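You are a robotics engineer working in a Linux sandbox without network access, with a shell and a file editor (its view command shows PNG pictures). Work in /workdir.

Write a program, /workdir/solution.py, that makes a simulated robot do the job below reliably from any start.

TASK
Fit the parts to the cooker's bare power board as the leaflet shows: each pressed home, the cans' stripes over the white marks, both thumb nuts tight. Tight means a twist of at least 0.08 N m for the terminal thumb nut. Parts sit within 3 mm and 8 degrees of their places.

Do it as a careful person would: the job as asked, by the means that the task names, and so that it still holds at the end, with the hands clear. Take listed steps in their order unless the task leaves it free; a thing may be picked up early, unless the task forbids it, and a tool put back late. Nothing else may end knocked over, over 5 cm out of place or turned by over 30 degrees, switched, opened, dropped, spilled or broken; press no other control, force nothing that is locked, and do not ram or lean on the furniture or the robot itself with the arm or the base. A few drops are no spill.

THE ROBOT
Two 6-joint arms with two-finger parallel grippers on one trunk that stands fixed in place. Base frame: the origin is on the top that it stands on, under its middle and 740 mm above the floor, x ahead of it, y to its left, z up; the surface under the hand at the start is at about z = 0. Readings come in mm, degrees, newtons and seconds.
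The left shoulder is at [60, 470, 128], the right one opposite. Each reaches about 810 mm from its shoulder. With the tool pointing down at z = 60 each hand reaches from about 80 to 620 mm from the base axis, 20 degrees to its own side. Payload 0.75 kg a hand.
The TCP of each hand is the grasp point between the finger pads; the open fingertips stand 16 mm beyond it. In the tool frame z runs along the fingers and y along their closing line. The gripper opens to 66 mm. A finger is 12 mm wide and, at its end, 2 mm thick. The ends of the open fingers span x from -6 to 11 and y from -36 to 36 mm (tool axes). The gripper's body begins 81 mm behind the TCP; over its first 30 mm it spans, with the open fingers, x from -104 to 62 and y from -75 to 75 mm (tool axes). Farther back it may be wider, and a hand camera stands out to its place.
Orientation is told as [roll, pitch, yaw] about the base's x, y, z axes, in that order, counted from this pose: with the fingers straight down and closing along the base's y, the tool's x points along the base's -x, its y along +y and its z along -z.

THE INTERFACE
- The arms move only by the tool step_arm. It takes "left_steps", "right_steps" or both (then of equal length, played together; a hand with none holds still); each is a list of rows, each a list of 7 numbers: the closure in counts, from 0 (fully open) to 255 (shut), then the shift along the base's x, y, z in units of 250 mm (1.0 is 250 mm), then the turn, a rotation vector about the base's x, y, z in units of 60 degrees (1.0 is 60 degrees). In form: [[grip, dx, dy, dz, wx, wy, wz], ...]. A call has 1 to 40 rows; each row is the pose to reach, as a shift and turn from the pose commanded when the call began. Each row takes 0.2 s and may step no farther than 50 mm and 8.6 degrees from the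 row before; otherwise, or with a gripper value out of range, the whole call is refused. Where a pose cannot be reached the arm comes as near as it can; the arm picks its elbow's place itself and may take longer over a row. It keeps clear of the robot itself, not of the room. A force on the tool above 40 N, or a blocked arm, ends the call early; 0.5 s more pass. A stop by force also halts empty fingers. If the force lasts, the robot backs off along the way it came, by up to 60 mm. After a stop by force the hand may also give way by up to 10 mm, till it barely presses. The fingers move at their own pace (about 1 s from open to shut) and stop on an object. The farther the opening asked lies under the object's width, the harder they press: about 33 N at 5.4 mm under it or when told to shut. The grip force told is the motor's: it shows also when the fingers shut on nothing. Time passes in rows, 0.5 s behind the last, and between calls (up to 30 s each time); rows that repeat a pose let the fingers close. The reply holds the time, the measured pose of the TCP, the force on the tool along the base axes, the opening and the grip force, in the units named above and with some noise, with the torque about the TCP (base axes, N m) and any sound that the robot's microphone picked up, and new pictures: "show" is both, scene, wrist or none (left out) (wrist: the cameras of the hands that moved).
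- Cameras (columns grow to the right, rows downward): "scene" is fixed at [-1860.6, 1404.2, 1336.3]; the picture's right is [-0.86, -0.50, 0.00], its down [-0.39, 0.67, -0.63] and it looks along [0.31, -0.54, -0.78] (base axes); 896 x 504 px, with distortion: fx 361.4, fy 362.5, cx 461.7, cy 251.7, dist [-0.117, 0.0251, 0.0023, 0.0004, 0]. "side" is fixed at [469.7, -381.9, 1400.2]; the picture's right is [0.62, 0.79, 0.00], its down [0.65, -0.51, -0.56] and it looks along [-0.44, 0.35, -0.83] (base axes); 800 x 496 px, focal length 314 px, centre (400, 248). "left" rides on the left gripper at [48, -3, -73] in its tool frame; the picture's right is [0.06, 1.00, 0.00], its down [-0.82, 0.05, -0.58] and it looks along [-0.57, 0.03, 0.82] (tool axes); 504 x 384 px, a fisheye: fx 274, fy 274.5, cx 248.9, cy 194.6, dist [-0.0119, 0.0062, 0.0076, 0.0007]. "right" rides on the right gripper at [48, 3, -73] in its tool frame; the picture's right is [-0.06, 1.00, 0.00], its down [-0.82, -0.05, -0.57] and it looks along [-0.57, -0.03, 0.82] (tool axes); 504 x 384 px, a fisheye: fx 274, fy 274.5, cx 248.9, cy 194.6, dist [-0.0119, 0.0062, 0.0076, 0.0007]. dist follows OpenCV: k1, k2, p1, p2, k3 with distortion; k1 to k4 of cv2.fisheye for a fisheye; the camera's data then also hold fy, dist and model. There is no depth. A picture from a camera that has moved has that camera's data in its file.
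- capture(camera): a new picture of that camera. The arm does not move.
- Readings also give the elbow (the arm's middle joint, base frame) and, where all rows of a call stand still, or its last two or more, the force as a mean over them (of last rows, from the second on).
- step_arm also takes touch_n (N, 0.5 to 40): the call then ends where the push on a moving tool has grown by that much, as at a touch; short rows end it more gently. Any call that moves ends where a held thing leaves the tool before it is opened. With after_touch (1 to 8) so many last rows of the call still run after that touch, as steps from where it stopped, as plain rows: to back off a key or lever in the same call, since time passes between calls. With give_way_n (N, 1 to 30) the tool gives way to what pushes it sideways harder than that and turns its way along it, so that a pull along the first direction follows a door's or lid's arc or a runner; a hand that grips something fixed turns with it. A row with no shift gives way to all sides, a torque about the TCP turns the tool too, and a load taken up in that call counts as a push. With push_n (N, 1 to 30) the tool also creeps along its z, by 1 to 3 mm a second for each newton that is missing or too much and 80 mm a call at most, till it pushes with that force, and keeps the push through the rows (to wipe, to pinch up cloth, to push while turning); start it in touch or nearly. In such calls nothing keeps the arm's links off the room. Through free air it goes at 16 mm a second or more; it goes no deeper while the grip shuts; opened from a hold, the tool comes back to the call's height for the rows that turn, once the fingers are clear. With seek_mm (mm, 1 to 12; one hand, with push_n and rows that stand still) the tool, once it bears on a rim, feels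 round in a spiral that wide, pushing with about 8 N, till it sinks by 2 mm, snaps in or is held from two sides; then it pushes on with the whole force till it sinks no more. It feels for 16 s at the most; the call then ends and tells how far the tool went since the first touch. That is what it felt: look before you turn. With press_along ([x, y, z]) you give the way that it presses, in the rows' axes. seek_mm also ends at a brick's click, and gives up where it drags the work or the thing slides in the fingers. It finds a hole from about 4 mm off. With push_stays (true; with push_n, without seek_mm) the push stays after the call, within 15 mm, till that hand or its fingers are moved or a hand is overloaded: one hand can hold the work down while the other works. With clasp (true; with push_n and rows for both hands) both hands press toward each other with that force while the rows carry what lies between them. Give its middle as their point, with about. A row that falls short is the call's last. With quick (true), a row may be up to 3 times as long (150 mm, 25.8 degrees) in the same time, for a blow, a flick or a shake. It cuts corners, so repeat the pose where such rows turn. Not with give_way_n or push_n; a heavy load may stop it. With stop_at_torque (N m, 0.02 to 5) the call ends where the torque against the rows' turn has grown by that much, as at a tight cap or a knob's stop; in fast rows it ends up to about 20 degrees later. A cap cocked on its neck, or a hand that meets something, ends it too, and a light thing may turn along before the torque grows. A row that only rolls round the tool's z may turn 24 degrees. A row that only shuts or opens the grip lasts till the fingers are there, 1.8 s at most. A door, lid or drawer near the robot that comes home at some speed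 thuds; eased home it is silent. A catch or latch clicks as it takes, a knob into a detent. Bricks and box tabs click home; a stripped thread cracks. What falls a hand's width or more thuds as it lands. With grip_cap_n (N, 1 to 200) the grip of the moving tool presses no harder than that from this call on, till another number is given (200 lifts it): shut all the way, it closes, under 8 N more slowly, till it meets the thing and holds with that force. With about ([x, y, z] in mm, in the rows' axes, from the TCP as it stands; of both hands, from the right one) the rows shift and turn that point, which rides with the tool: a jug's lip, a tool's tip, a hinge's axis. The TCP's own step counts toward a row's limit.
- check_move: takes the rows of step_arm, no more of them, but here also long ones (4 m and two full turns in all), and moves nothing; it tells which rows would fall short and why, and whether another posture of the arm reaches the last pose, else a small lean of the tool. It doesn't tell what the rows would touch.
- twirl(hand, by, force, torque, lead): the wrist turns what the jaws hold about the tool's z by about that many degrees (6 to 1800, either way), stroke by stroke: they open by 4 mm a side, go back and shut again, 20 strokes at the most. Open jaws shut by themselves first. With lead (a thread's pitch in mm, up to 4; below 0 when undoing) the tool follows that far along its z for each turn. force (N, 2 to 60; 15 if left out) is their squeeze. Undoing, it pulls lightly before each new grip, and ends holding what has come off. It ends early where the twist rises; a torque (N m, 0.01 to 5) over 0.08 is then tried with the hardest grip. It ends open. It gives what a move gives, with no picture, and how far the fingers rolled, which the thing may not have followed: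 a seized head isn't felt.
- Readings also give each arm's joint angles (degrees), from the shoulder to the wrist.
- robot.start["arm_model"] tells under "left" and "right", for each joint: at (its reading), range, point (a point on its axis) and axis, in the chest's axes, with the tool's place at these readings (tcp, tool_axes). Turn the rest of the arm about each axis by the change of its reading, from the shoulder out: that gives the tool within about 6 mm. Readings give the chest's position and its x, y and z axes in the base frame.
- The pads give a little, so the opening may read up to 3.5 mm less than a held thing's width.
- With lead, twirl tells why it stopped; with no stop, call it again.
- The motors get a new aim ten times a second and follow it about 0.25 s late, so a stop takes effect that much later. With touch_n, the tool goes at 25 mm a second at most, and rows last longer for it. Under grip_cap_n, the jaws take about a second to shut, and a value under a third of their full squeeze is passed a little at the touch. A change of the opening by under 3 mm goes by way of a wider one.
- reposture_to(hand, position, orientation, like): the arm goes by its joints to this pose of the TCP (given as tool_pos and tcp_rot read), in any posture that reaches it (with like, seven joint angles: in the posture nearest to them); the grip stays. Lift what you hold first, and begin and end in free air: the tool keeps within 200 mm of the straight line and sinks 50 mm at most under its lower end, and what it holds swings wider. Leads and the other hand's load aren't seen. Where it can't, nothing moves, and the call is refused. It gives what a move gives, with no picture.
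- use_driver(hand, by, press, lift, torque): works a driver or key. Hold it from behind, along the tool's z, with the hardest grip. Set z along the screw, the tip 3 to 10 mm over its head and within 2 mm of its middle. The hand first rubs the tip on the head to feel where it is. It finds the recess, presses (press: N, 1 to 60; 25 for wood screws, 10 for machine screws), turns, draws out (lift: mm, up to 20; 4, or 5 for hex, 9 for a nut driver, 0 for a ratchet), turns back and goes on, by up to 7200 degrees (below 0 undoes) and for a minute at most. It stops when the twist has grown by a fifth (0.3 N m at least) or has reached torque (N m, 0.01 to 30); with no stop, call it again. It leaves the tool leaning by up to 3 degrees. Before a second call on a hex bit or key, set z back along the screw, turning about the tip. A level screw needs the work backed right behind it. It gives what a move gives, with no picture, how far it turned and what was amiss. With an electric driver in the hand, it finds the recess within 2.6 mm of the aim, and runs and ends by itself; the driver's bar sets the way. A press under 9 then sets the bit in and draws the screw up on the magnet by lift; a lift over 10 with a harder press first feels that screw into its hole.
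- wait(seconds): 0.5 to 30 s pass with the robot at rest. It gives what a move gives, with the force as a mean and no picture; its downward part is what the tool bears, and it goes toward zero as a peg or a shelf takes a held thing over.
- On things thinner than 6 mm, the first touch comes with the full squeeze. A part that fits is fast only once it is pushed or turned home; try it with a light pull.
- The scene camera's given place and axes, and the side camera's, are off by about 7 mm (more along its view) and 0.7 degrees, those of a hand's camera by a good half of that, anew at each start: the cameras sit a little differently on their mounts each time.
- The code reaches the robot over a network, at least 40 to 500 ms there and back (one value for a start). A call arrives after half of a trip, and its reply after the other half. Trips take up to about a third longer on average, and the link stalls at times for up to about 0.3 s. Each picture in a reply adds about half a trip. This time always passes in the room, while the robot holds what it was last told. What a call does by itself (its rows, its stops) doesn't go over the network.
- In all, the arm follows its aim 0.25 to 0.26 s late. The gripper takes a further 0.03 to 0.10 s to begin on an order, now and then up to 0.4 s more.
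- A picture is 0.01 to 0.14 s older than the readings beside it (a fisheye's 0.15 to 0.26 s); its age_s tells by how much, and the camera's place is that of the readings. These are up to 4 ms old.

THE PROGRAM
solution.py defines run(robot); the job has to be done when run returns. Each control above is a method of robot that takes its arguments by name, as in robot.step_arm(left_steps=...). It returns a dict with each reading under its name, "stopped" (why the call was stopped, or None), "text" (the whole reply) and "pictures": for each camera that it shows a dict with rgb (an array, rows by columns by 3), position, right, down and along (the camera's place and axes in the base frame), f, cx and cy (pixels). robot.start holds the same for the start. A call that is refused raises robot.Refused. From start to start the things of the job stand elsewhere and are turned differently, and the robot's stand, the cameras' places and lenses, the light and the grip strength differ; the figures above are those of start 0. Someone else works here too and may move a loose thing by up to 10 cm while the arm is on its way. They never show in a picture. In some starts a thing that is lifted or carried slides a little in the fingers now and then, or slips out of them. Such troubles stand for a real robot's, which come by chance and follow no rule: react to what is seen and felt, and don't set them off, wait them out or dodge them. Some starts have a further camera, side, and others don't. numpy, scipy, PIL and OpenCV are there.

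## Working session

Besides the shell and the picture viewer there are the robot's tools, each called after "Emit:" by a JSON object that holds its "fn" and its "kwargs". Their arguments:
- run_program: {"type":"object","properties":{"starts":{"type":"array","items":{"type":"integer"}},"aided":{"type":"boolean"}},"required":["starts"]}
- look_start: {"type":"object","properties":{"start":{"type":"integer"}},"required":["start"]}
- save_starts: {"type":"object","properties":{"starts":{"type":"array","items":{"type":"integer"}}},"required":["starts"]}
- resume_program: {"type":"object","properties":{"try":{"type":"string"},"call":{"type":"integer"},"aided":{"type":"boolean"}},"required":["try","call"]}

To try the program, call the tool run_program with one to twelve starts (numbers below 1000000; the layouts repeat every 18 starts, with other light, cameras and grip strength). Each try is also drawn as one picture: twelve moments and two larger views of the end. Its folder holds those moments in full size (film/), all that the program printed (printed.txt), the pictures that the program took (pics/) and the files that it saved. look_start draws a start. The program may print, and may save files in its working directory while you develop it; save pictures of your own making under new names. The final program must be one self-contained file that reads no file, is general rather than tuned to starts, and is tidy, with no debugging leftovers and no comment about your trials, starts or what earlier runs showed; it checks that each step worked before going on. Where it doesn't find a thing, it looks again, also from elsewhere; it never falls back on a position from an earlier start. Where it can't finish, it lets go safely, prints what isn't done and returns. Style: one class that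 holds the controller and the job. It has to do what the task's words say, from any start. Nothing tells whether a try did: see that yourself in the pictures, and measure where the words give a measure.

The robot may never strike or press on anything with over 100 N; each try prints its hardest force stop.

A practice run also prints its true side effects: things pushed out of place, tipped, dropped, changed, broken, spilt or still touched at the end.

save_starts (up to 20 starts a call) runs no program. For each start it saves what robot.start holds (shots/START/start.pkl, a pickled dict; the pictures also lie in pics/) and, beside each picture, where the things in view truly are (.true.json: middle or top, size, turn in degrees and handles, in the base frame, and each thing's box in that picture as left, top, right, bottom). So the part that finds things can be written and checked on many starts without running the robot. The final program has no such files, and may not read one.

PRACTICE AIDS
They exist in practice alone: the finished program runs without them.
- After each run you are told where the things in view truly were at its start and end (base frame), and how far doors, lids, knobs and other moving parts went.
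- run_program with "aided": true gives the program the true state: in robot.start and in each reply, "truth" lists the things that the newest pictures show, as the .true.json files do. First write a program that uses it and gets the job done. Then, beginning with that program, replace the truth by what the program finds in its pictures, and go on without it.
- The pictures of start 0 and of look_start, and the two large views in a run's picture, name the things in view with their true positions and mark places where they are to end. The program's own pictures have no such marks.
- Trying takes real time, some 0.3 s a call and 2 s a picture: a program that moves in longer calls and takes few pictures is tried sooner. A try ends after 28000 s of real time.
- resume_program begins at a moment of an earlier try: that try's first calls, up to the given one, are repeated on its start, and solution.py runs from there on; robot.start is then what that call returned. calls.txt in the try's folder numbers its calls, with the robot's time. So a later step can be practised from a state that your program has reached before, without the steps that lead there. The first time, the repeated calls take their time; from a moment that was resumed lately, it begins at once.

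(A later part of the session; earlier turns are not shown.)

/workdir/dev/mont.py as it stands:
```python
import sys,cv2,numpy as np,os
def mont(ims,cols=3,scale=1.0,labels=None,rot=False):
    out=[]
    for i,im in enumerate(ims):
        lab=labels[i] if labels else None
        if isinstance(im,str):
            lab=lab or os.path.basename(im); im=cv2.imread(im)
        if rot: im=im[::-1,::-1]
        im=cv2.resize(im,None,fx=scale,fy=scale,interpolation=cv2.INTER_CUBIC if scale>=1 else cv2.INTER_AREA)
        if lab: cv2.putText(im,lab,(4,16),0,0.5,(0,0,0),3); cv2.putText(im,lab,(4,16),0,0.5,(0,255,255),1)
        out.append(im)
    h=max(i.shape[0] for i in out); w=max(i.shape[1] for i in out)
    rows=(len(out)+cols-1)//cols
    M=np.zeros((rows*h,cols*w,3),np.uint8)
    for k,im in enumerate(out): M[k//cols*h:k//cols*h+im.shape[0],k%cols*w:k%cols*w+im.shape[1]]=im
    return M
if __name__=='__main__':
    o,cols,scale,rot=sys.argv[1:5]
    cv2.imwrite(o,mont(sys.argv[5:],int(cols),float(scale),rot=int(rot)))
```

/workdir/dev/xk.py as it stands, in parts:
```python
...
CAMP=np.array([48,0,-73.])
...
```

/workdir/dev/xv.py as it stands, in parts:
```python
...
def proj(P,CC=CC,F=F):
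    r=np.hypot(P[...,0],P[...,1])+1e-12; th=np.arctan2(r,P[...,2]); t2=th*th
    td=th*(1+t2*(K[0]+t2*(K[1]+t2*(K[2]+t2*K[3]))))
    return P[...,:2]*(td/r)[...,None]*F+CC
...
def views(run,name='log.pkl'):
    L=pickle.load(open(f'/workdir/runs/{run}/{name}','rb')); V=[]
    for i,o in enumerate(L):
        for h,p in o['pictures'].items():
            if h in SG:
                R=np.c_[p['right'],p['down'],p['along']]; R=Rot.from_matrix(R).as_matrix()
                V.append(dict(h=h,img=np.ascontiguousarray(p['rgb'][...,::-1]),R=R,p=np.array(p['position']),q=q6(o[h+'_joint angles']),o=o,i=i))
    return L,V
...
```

Emit:
{"fn": "run_program", "kwargs": {"starts": [9,8,6], "aided": true}}

```text
start 9: the program ran to its end; ended at 273 s after 87 calls; force stops 0; side effects: none; picture: runs/004_start9/film.png
truly, at the start (base frame, mm): power transistor middle [228.0, -250.0, 29.0], turned -90.0 degrees; bridge rectifier middle [338.0, -190.0, 29.0], turned -90.0 degrees; finned heat sink middle [471.0, 213.0, 13.0], turned -87.0 degrees; black box capacitor middle [485.0, -15.0, 9.0], turned -137.0 degrees; blue box capacitor middle [134.0, 174.0, 7.0], turned 16.0 degrees; ring choke middle [283.0, -366.0, 7.0], turned 45.0 degrees; yellow box capacitor middle [459.0, -296.0, 14.0], turned -134.0 degrees; disc varistor middle [283.0, 225.0, 27.0], turned -90.0 degrees; brown can capacitor middle [465.0, -161.0, 8.0], turned 85.0 degrees; small transformer middle [183.0, 246.0, 24.0], turned -14.0 degrees; blue can capacitor middle [205.0, 122.0, 20.0], turned -5.0 degrees; blue can capacitor middle [200.0, 83.0, 18.0], turned 0.0 degrees; round buzzer middle [282.0, 272.0, 21.0], turned 171.0 degrees; spring clip middle [194.0, -35.0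, 26.0], turned -90.0 degrees; spring clip middle [194.0, -85.0, 26.0], turned -90.0 degrees; terminal thumb nut middle [245.0, 221.0, 27.0], turned 7.0 degrees
truly, at the end (base frame, mm): power transistor middle [228.0, -250.0, 29.0], turned -90.0 degrees; finned heat sink middle [471.0, 213.0, 13.0], turned -87.0 degrees; black box capacitor middle [485.0, -15.0, 9.0], turned -137.0 degrees; blue box capacitor middle [134.0, 174.0, 7.0], turned 16.0 degrees; ring choke middle [283.0, -366.0, 7.0], turned 45.0 degrees; yellow box capacitor middle [459.0, -296.0, 14.0], turned -134.0 degrees; disc varistor middle [283.0, 225.0, 27.0], turned -90.0 degrees; brown can capacitor middle [465.0, -161.0, 8.0], turned 85.0 degrees; small transformer middle [183.0, 246.0, 24.0], turned -14.0 degrees; blue can capacitor middle [205.0, 122.0, 20.0], turned -5.0 degrees; blue can capacitor middle [200.0, 83.0, 18.0], turned 0.0 degrees; round buzzer middle [282.0, 272.0, 21.0], turned 171.0 degrees; spring clip middle [194.0, -35.0, 26.0], turned -90.0 degrees; spring clip middle [194.0, -85.0, 26.0], turned -90.0 degrees; terminal thumb nut middle [245.0, 221.0, 27.0], turned 7.0 degrees; terminal thumb nut middle [338.0, -255.0, 27.0], turned -90.0 degrees
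.   135.2] [  0. -25. 180.] got [360.5, -190.4, 122.9] [2.9, -27.9, 179.5] F [-1.87, -0.52, -7.16] op 66.1 0.1 t 225.7 wall 1.6 []
73  right cmd [ 248.6 -104.9  119. ] [-15.8  10.6  32.5] got [248.5, -105.9, 109.7] [-16.0, 12.2, 32.8] F [8.0, 16.4, 0.5] op 66.1 0.0 t 230.5 wall 3.9 []
74  right cmd [176.8 -67.8 122.2] [ -0. -25. -45.] got [176.5, -69.5, 114.1] [-1.3, -26.9, -44.1] F [1.75, 11.51, -0.87] op 66.1 0.1 t 233.9 wall 2.2 []
75 spring clip right cmd [176.8 -67.8  72.2] [ -0. -25. -45.] got [177.1, -66.7, 78.4] [0.5, -25.8, -44.8] F [0.07, 3.29, 4.95] op 66.1 0.0 t 235.6 wall 2.0 []
76 spring clip right cmd [205.  -85.   77.1] [-0. 15.  0.] got [202.9, -87.1, 69.1] [-1.2, 15.3, -0.5] F [6.68, 13.74, -1.09] op 66.1 0.1 t 238.9 wall 3.6 []
77 spring clip right cmd [ 176.8 -102.2   72.2] [  0. -25.  45.] got [177.2, -105.0, 67.6] [0.0, -24.1, 44.8] F [2.8, 12.09, -1.77] op 66.1 0.2 t 242.2 wall 3.6 []
78 spring clip right cmd [194.  -74.   77.1] [ 0. 15. 90.] got [191.3, -77.2, 79.6] [1.2, 15.1, 90.1] F [-5.05, -14.36, -1.91] op 66.1 0.0 t 245.4 wall 4.3 []
79 spring clip right cmd [ 211.2 -102.2   72.2] [  0. -25. 135.] got [209.3, -104.3, 66.9] [3.4, -24.9, 134.3] F [7.54, 11.53, -1.92] op 66.1 0.0 t 248.7 wall 4.2 []
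80 spring clip right cmd [183.  -85.   77.1] [  0.  15. 180.] got [182.7, -90.5, 76.1] [2.3, 13.8, -179.9] F [-1.07, -8.75, -4.02] op 66.1 0.1 t 251.8 wall 3.7 []
81 spring clip right cmd [211.2 -67.8  72.2] [   0.  -25. -135.] got [209.4, -71.1, 74.1] [1.5, -26.2, -135.3] F [-7.75, -16.33, -1.54] op 66.1 0.0 t 255.1 wall 4.8 []
82  right cmd [211.2 -67.8 132.2] [   0.  -25. -135.] got [209.2, -70.8, 117.6] [2.2, -28.4, -135.5] F [-1.41, -1.57, -6.8] op 66.1 0.1 t 256.8 wall 1.6 []
83 leaf right cmd [ 433.4 -112.1  147.3] [-15.2  -1.6  76.9] got [431.3, -111.2, 130.8] [-12.6, 0.4, 77.4] F [13.9, 15.9, 2.3] op 66.1 0.0 t 261.6 wall 4.5 []
84 leaf right cmd [ 540. -170.  190.] [  0. -35.  -0.] got [540.6, -168.3, 171.3] [-1.1, -33.3, 1.3] F [14.49, 13.4, 2.73] op 66.1 0.0 t 264.9 wall 4.1 []
85 leaf right cmd [560. -70. 190.] [ -0. -35.   0.] got [559.1, -71.5, 188.3] [0.3, -34.7, 0.2] F [-17.57, -18.42, -7.44] op 66.1 0.0 t 267.0 wall 2.5 []
86 leaf right cmd [ 520. -170.  110.] [ -0. -35.   0.] got [519.1, -170.4, 94.0] [-1.1, -33.6, 1.2] F [11.63, 10.7, -1.7] op 66.1 0.1 t 269.2 wall 3.5 []
87  right cmd [ 300. -380.  250.] [ 0.  0. 20.] got [304.2, -376.8, 251.3] [1.0, 0.2, 20.0] F [9.62, 4.21, 4.91] op 66.1 0.1 t 272.5 wall 3.2 []

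start 8: the program ran to its end; ended at 179 s after 69 calls; force stops 0; side effects: none; picture: runs/004_start8/film.png
truly, at the start (base frame, mm): power transistor middle [178.0, -200.0, 29.0], turned -90.0 degrees; bridge rectifier middle [288.0, -140.0, 29.0], turned -90.0 degrees; finned heat sink middle [121.0, 222.0, 21.0], turned 88.0 degrees; black box capacitor middle [427.0, 100.0, 17.0], turned -99.0 degrees; blue box capacitor middle [326.0, 324.0, 19.0], turned -169.0 degrees; ring choke middle [73.0, -344.0, 15.0], turned 137.0 degrees; yellow box capacitor middle [427.0, -175.0, 7.0], turned -80.0 degrees; disc varistor middle [233.0, 275.0, 27.0], turned -90.0 degrees; brown can capacitor middle [412.0, -6.0, 8.0], turned -144.0 degrees; small transformer middle [206.0, 375.0, 12.0], turned -59.0 degrees; blue can capacitor middle [183.0, 238.0, 28.0], turned -60.0 degrees; round buzzer middle [419.0, -105.0, 7.0], turned -175.0 degrees; spring clip middle [144.0, 15.0, 26.0], turned -90.0 degrees; spring clip middle [144.0, -35.0, 26.0], turned -90.0 degrees; terminal thumb nut middle [367.0, 219.0, 27.0], turned 180.0 degrees; terminal thumb nut middle [217.0, -223.0, 27.0], turned 159.0 degrees
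truly, at the end (base frame, mm): power transistor middle [178.0, -200.0, 29.0], turned -90.0 degrees; bridge rectifier middle [288.0, -140.0, 29.0], turned -90.0 degrees; finned heat sink middle [121.0, 222.0, 21.0], turned 88.0 degrees; black box capacitor middle [427.0, 100.0, 17.0], turned -99.0 degrees; blue box capacitor middle [326.0, 324.0, 19.0], turned -169.0 degrees; ring choke middle [73.0, -344.0, 15.0], turned 137.0 degrees; yellow box capacitor middle [427.0, -175.0, 7.0], turned -80.0 degrees; disc varistor middle [233.0, 275.0, 27.0], turned -90.0 degrees; brown can capacitor middle [412.0, -6.0, 8.0], turned -144.0 degrees; small transformer middle [206.0, 375.0, 12.0], turned -59.0 degrees; blue can capacitor middle [183.0, 238.0, 28.0], turned -60.0 degrees; blue can capacitor middle [54.0, -146.0, 6.0], turned -104.0 degrees; spring clip middle [144.0, 15.0, 26.0], turned -90.0 degrees; spring clip middle [144.0, -35.0, 26.0], turned -90.0 degrees; terminal thumb nut middle [367.0, 219.0, 27.0], turned 180.0 degrees; terminal thumb nut middle [217.0, -223.0, 27.0], turned 159.0 degrees
0.] got [302.9, 377.2, 245.2] [-0.1, 0.8, -19.7] F [9.41, -4.67, 5.04] op 14.0 0.0 t 143.4 wall 2.4 []
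55 grip left cmd [300. 380. 250.] [ -0.  -0. -20.] got [302.8, 377.9, 245.1] [-0.1, 0.8, -19.7] F [6.13, -3.57, 1.18] op 6.0 0.0 t 145.2 wall 2.3 []
56 grip left cmd [300. 380. 250.] [ -0.  -0. -20.] got [302.6, 377.9, 245.1] [-0.1, 0.8, -19.6] F [6.23, -2.44, 1.01] op 0.0 25.3 t 147.1 wall 2.8 []
57  right cmd [ 426.8 -112.8  108.1] [  0.  15. -45.] got [424.8, -117.1, 108.2] [-0.7, 14.0, -45.2] F [-13.15, -10.89, -2.66] op 66.0 0.0 t 150.1 wall 2.9 []
58 round buzzer right cmd [ 426.8 -112.8   58.1] [  0.  15. -45.] got [426.0, -115.2, 62.4] [0.1, 14.1, -45.1] F [3.24, 2.71, 4.22] op 66.0 0.0 t 151.7 wall 3.1 []
too low round buzzer
59 round buzzer right cmd [426.8 -97.2  58.1] [-0. 15. 45.] got [424.7, -101.5, 57.5] [0.9, 15.6, 44.7] F [-17.95, -18.4, -2.74] op 66.0 0.0 t 155.3 wall 4.5 []
60 round buzzer right cmd [ 419.  -129.4   53.2] [ -0. -25.  90.] got [414.7, -131.1, 39.5] [2.9, -24.3, 89.3] F [12.15, 9.07, -2.36] op 66.0 0.1 t 158.5 wall 3.3 []
too low round buzzer
61 round buzzer right cmd [ 443.4 -105.    53.2] [  0. -25. 180.] got [441.6, -106.8, 56.3] [1.1, -26.2, 179.9] F [-8.54, -5.98, 3.33] op 66.0 0.1 t 162.1 wall 4.4 []
unreachable  right [ 443. -105.  113.] [  0. -25. 180.]
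62  right cmd [ 314.  -367.6  252.4] [ 0.9  0.8 27.5] got [315.2, -366.8, 253.3] [1.9, 1.7, 28.0] F [9.0, 5.0, 6.0] op 66.0 0.1 t 166.7 wall 4.3 []
63  right cmd [ 300. -380.  250.] [ 0.  0. 20.] got [299.8, -380.4, 252.3] [0.8, 0.5, 20.1] F [7.67, 3.8, 5.61] op 66.0 0.0 t 167.9 wall 1.1 []
64 grip right cmd [ 300. -380.  250.] [ 0.  0. 20.] got [299.8, -381.1, 252.6] [0.8, 0.4, 20.1] F [6.63, 3.45, 3.93] op 49.9 0.1 t 169.7 wall 2.9 []
65 grip right cmd [ 300. -380.  250.] [ 0.  0. 20.] got [299.6, -381.3, 252.5] [0.8, 0.4, 20.1] F [5.19, 2.06, 2.03] op 35.0 0.1 t 171.5 wall 2.4 []
66 grip right cmd [ 300. -380.  250.] [ 0.  0. 20.] got [299.4, -381.3, 252.4] [0.8, 0.4, 20.1] F [5.61, 2.06, 2.0] op 25.1 0.0 t 173.3 wall 2.5 []
67 grip right cmd [ 300. -380.  250.] [ 0.  0. 20.] got [299.2, -381.6, 252.3] [0.8, 0.4, 20.1] F [5.48, 1.9, 1.77] op 14.0 0.2 t 175.1 wall 2.6 []
68 grip right cmd [ 300. -380.  250.] [ 0.  0. 20.] got [299.1, -381.7, 252.3] [0.8, 0.4, 20.1] F [3.28, 1.16, 0.45] op 6.0 0.1 t 176.9 wall 2.4 []
69 grip right cmd [ 300. -380.  250.] [ 0.  0. 20.] got [299.0, -381.7, 252.4] [0.8, 0.4, 20.1] F [2.88, 1.03, 0.22] op 0.0 25.8 t 178.7 wall 2.6 []

start 6: the program ran to its end; ended at 205 s after 73 calls; force stops 0; side effects: none; picture: runs/004_start6/film.png
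truly, at the start (base frame, mm): power transistor middle [178.0, -250.0, 29.0], turned -90.0 degrees; bridge rectifier middle [288.0, -190.0, 29.0], turned -90.0 degrees; finned heat sink middle [417.0, 46.0, 23.0], turned -131.0 degrees; black box capacitor middle [375.0, -358.0, 9.0], turned 9.0 degrees; blue box capacitor middle [409.0, 215.0, 15.0], turned -98.0 degrees; ring choke middle [136.0, -270.0, 19.0], turned -92.0 degrees; yellow box capacitor middle [174.0, -333.0, 12.0], turned 66.0 degrees; disc varistor middle [233.0, 225.0, 27.0], turned -90.0 degrees; brown can capacitor middle [306.0, -359.0, 8.0], turned 149.0 degrees; small transformer middle [215.0, 308.0, 10.0], turned -28.0 degrees; blue can capacitor middle [144.0, 154.0, 20.0], turned -101.0 degrees; blue can capacitor middle [397.0, -208.0, 18.0], turned -171.0 degrees; round buzzer middle [267.0, 307.0, 7.0], turned 117.0 degrees; spring clip middle [144.0, -35.0, 26.0], turned -90.0 degrees; spring clip middle [144.0, -85.0, 26.0], turned -90.0 degrees; terminal thumb nut middle [279.0, 241.0, 27.0], turned -46.0 degrees
truly, at the end (base frame, mm): power transistor middle [178.0, -250.0, 29.0], turned -90.0 degrees; bridge rectifier middle [288.0, -190.0, 29.0], turned -90.0 degrees; finned heat sink middle [425.0, 43.0, 21.0], turned -115.0 degrees; black box capacitor middle [375.0, -358.0, 9.0], turned 9.0 degrees; blue box capacitor middle [409.0, 215.0, 15.0], turned -98.0 degrees; ring choke middle [136.0, -270.0, 19.0], turned -92.0 degrees; yellow box capacitor middle [174.0, -333.0, 12.0], turned 66.0 degrees; disc varistor middle [233.0, 225.0, 27.0], turned -90.0 degrees; brown can capacitor middle [306.0, -359.0, 8.0], turned 149.0 degrees; small transformer middle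 [215.0, 308.0, 10.0], turned -28.0 degrees; blue can capacitor middle [144.0, 154.0, 20.0], turned -101.0 degrees; blue can capacitor middle [397.0, -208.0, 18.0], turned -171.0 degrees; round buzzer middle [267.0, 307.0, 7.0], turned 117.0 degrees; spring clip middle [144.0, -35.0, 26.0], turned -90.0 degrees; spring clip middle [144.0, -85.0, 26.0], turned -90.0 degrees; terminal thumb nut middle [279.0, 241.0, 27.0], turned -46.0 degrees
6, 2.58, -7.65] op 66.0 0.1 t 164.2 wall 1.2 []
59  right cmd [ 316.6 -352.4  138.6] [-15.3   4.4 -61.1] got [315.9, -354.6, 137.1] [-16.7, 4.1, -60.6] F [-10.0, -4.6, -4.0] op 66.0 0.0 t 168.9 wall 3.6 []
60  right cmd [ 392.2 -340.8  105.2] [  -0.  -25. -135.] got [391.7, -342.1, 102.0] [-1.4, -26.1, -134.5] F [-12.32, -6.55, -2.51] op 66.0 0.0 t 172.0 wall 2.5 []
61 black box capacitor right cmd [ 392.2 -340.8   55.2] [   0.  -25. -135.] got [393.8, -340.7, 55.4] [-1.1, -25.7, -134.7] F [3.24, 0.87, 4.68] op 66.0 0.0 t 173.7 wall 2.2 []
62 black box capacitor right cmd [ 375.  -369.    60.1] [  0.  15. -90.] got [375.2, -368.6, 53.0] [-2.9, 13.8, -90.1] F [11.83, 2.35, -1.91] op 66.0 0.0 t 176.9 wall 3.3 []
too low black box capacitor
63 black box capacitor right cmd [ 386.  -358.    60.1] [ 0. 15. -0.] got [384.6, -360.4, 59.2] [-1.2, 14.9, -0.2] F [-11.05, -3.81, -1.04] op 66.0 0.0 t 180.6 wall 3.9 []
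64 black box capacitor right cmd [ 357.8 -375.2   55.2] [ -0. -25.  45.] got [356.1, -374.2, 50.1] [-0.1, -24.2, 44.9] F [10.62, 2.63, -2.23] op 66.0 0.0 t 183.8 wall 4.0 []
too low black box capacitor
65 black box capacitor right cmd [ 392.2 -375.2   55.2] [  0. -25. 135.] got [390.8, -373.5, 54.1] [-0.6, -26.0, 134.8] F [-12.11, 0.1, -0.53] op 66.0 0.1 t 187.5 wall 3.8 []
66  right cmd [ 392.2 -375.2  115.2] [  0. -25. 135.] got [389.2, -374.9, 102.8] [1.1, -27.2, 134.2] F [-1.35, 0.33, -7.42] op 66.0 0.1 t 189.0 wall 1.1 []
67  right cmd [ 300. -380.  250.] [ 0.  0. 20.] got [305.5, -378.7, 246.3] [-0.8, 0.8, 20.2] F [9.77, 2.43, 3.43] op 66.0 0.1 t 193.3 wall 3.6 []
68 grip right cmd [ 300. -380.  250.] [ 0.  0. 20.] got [304.5, -379.2, 247.2] [-1.0, 0.7, 20.2] F [10.01, 2.63, 4.76] op 49.9 0.1 t 195.1 wall 2.6 []
69 grip right cmd [ 300. -380.  250.] [ 0.  0. 20.] got [304.2, -379.2, 247.2] [-1.0, 0.7, 20.2] F [6.24, 1.86, 1.46] op 35.1 0.0 t 197.1 wall 3.0 []
70 grip right cmd [ 300. -380.  250.] [ 0.  0. 20.] got [304.0, -379.3, 247.1] [-1.0, 0.7, 20.2] F [5.59, 1.82, 0.68] op 25.0 0.1 t 199.0 wall 2.6 []
71 grip right cmd [ 300. -380.  250.] [ 0.  0. 20.] got [303.8, -379.4, 247.0] [-1.0, 0.7, 20.2] F [5.77, 1.98, 1.0] op 14.0 0.0 t 200.9 wall 2.4 []
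72 grip right cmd [ 300. -380.  250.] [ 0.  0. 20.] got [303.6, -379.4, 247.1] [-1.0, 0.7, 20.2] F [2.91, 0.24, -1.01] op 6.0 0.2 t 202.8 wall 2.1 []
73 grip right cmd [ 300. -380.  250.] [ 0.  0. 20.] got [303.6, -379.3, 247.3] [-1.0, 0.7, 20.2] F [2.45, 0.17, -1.33] op 0.0 25.7 t 204.6 wall 2.3 []
```

```bash
cd /workdir/dev; cat > crops.py <<'EOF'
from xv import *
from mont import mont
def crops(run,tags,half=62):
    L,V=views(run); out=[];lab=[]
    for v in V:
        if v['o'].get('tag') in tags:
            p,R=v['o']['cmd']; t=p+R@CAMP+R@np.array([-np.sin(22*D),0,np.cos(22*D)])*135
            u=proj((t-v['p'])@v['R']); im=cv2.getRectSubPix(v['img'],(2*half,2*half),(int(u[0])+.5,int(u[1])+.5)); out.append(im); lab.append(str(v['i']))
    return out,lab
o,l=crops('004_start9',['spring clip','fuse','post','fclip','terminal thumb nut'],56); cv2.imwrite('/tmp/a.png',mont(o,7,2.5,l,rot=True))
o,l=crops('004_start9',['power transistor','bridge rectifier','disc varistor'],56); o2,l2=crops('004_start8',['small transformer','blue can capacitor','round buzzer'],56); cv2.imwrite('/tmp/b.png',mont(o+o2,7,2.5,l+l2,rot=True))
L,V=views('004_start9'); cv2.imwrite('/tmp/c.png',mont([v['img'][100:,100:400] for v in V if v['o'].get('tag')=='leaf'],3,2.2,rot=True))
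EOF
python3 crops.py
```

```text
(no output)
```

View /tmp/a.png

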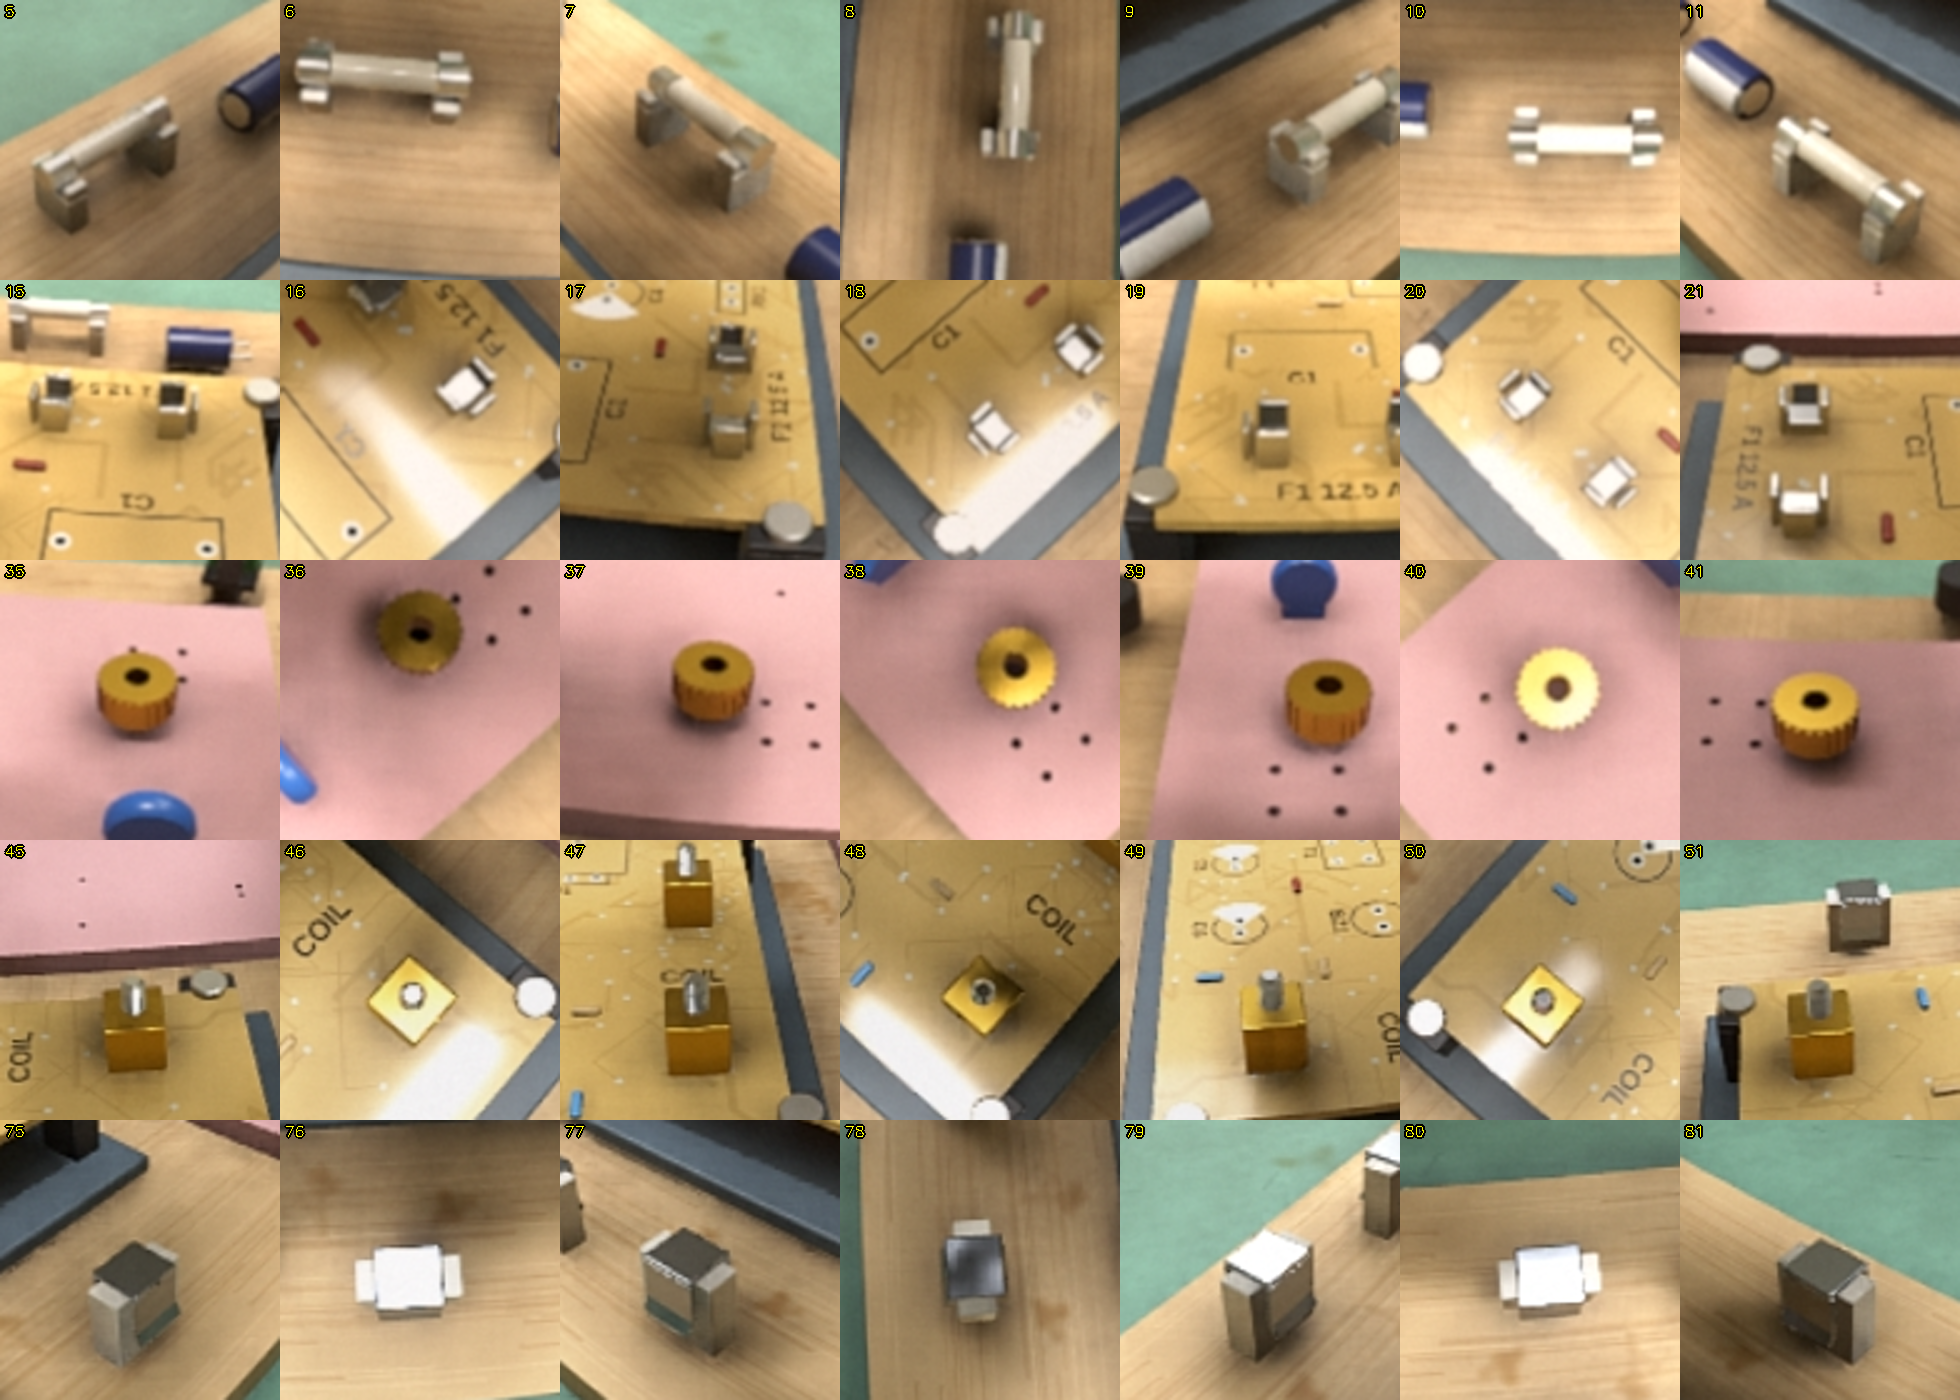

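View /tmp/b.png

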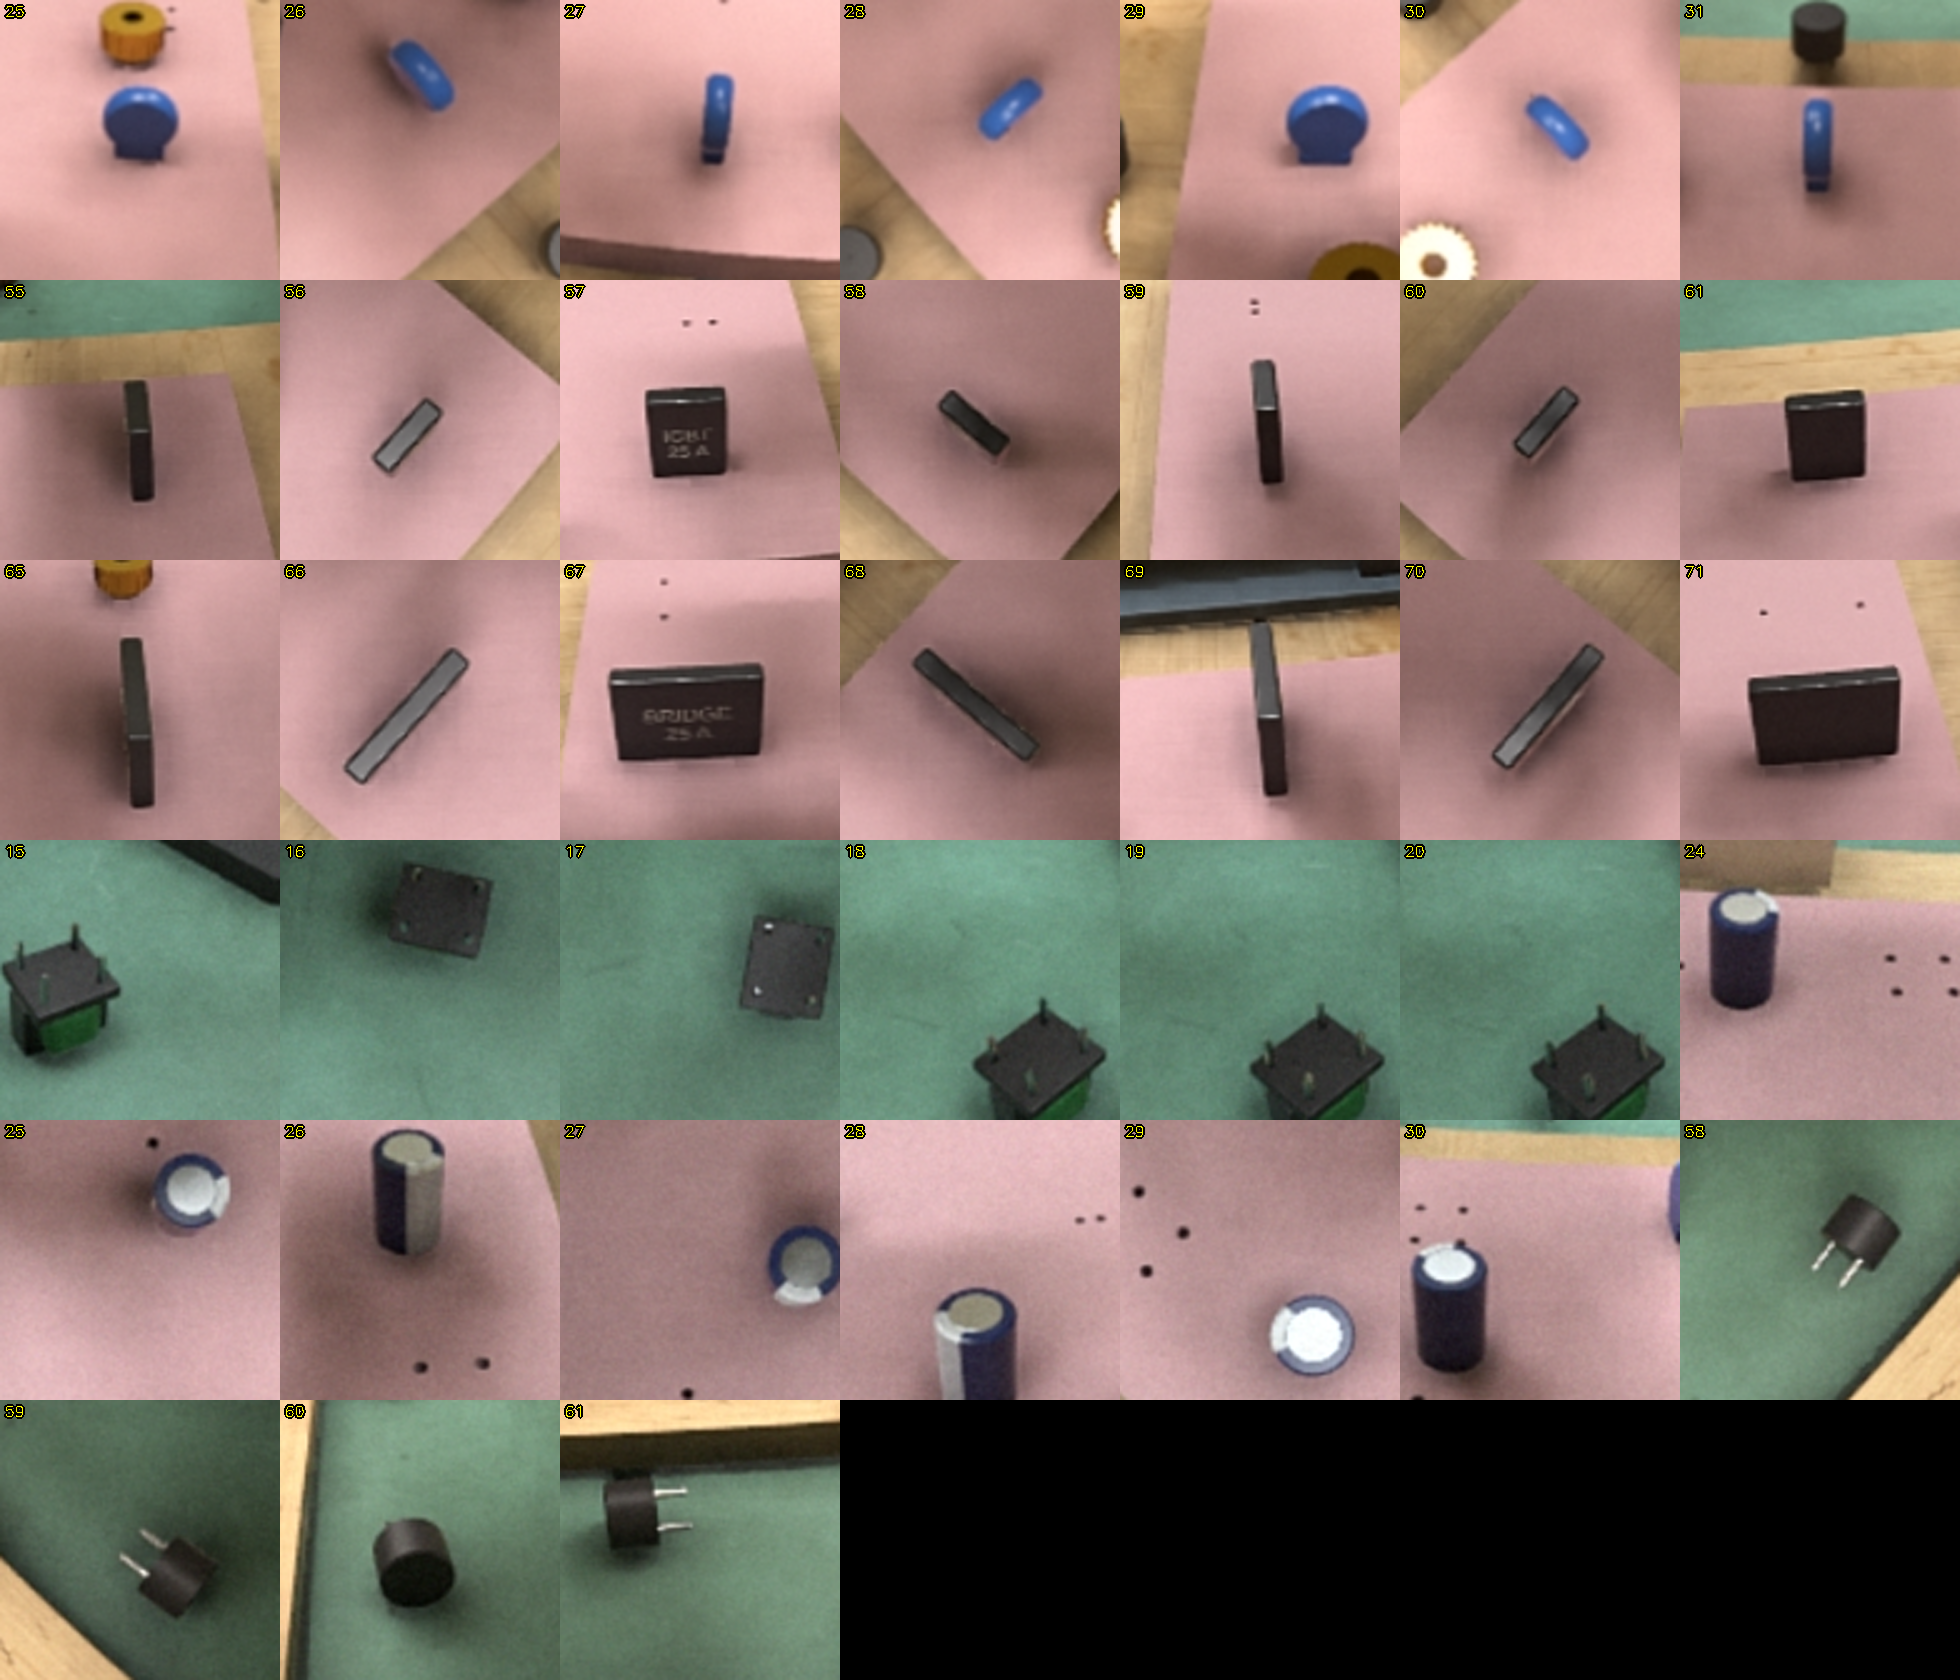

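View /tmp/c.png

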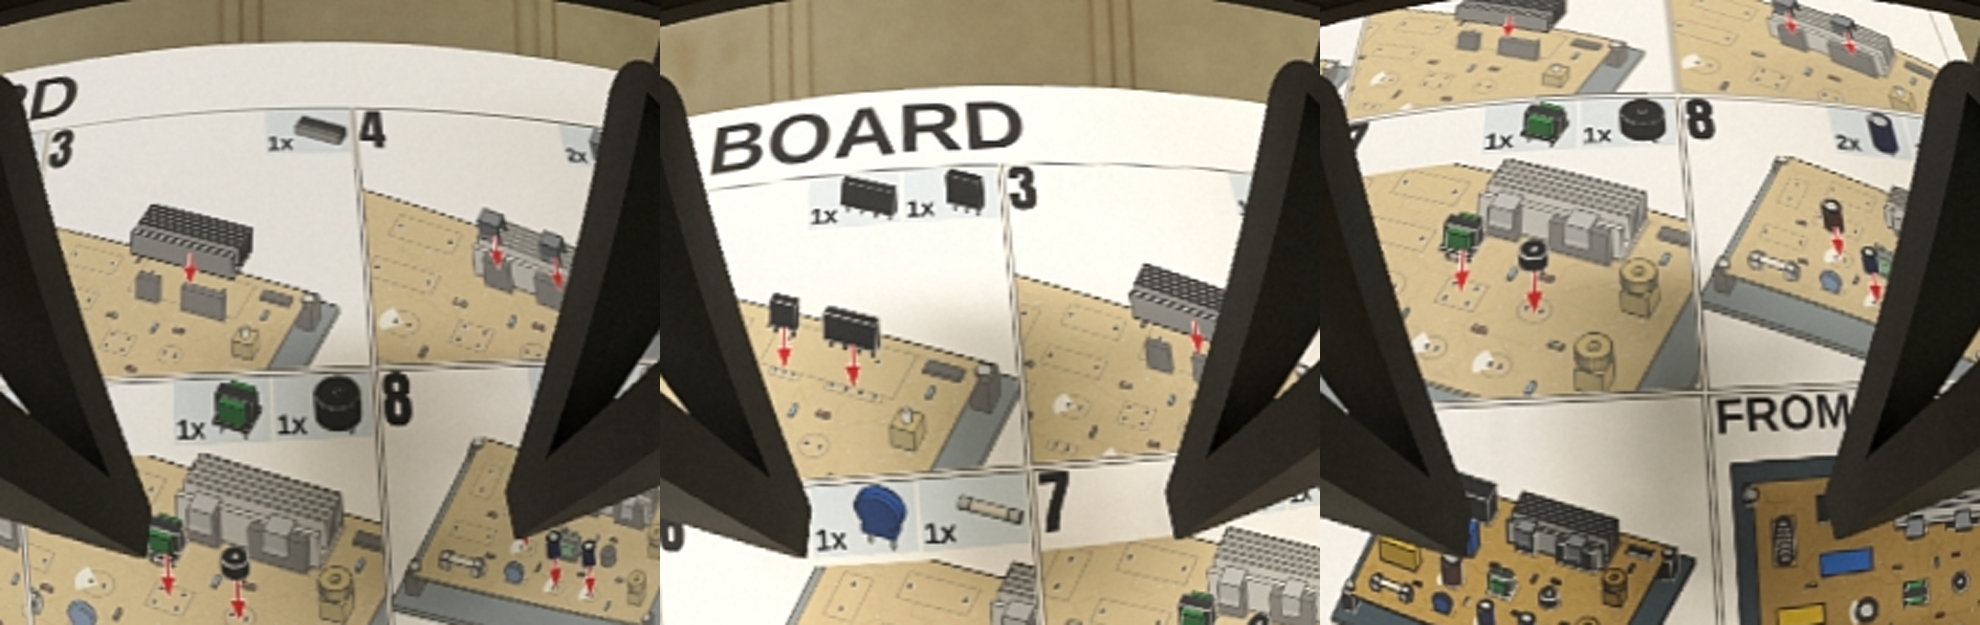

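```bash
cd /workdir/dev; sed -i '/^o,l=crops/d;/^L,V=views/d' crops.py; python3 - <<'EOF'
from crops import *
o,l=crops('004_start8',['finned heat sink'],105);o2,l2=crops('004_start6',['finned heat sink'],105); cv2.imwrite('/tmp/a.png',mont((o+o2)[:12],6,1.5,l+l2,rot=True))
o,l=crops('004_start6',['ring choke','small transformer','brown can capacitor','yellow box capacitor'],62); cv2.imwrite('/tmp/b.png',mont(o[:21],7,2.25,l,rot=True))
L,V=views('004_start6'); cv2.imwrite('/tmp/c.png',mont([np.uint8(255*(v['img']/255.)**.6) for v in V if v['o'].get('tag')=='grip'][1:6:2],3,1.3))
EOF
```

```text
(no output)
```

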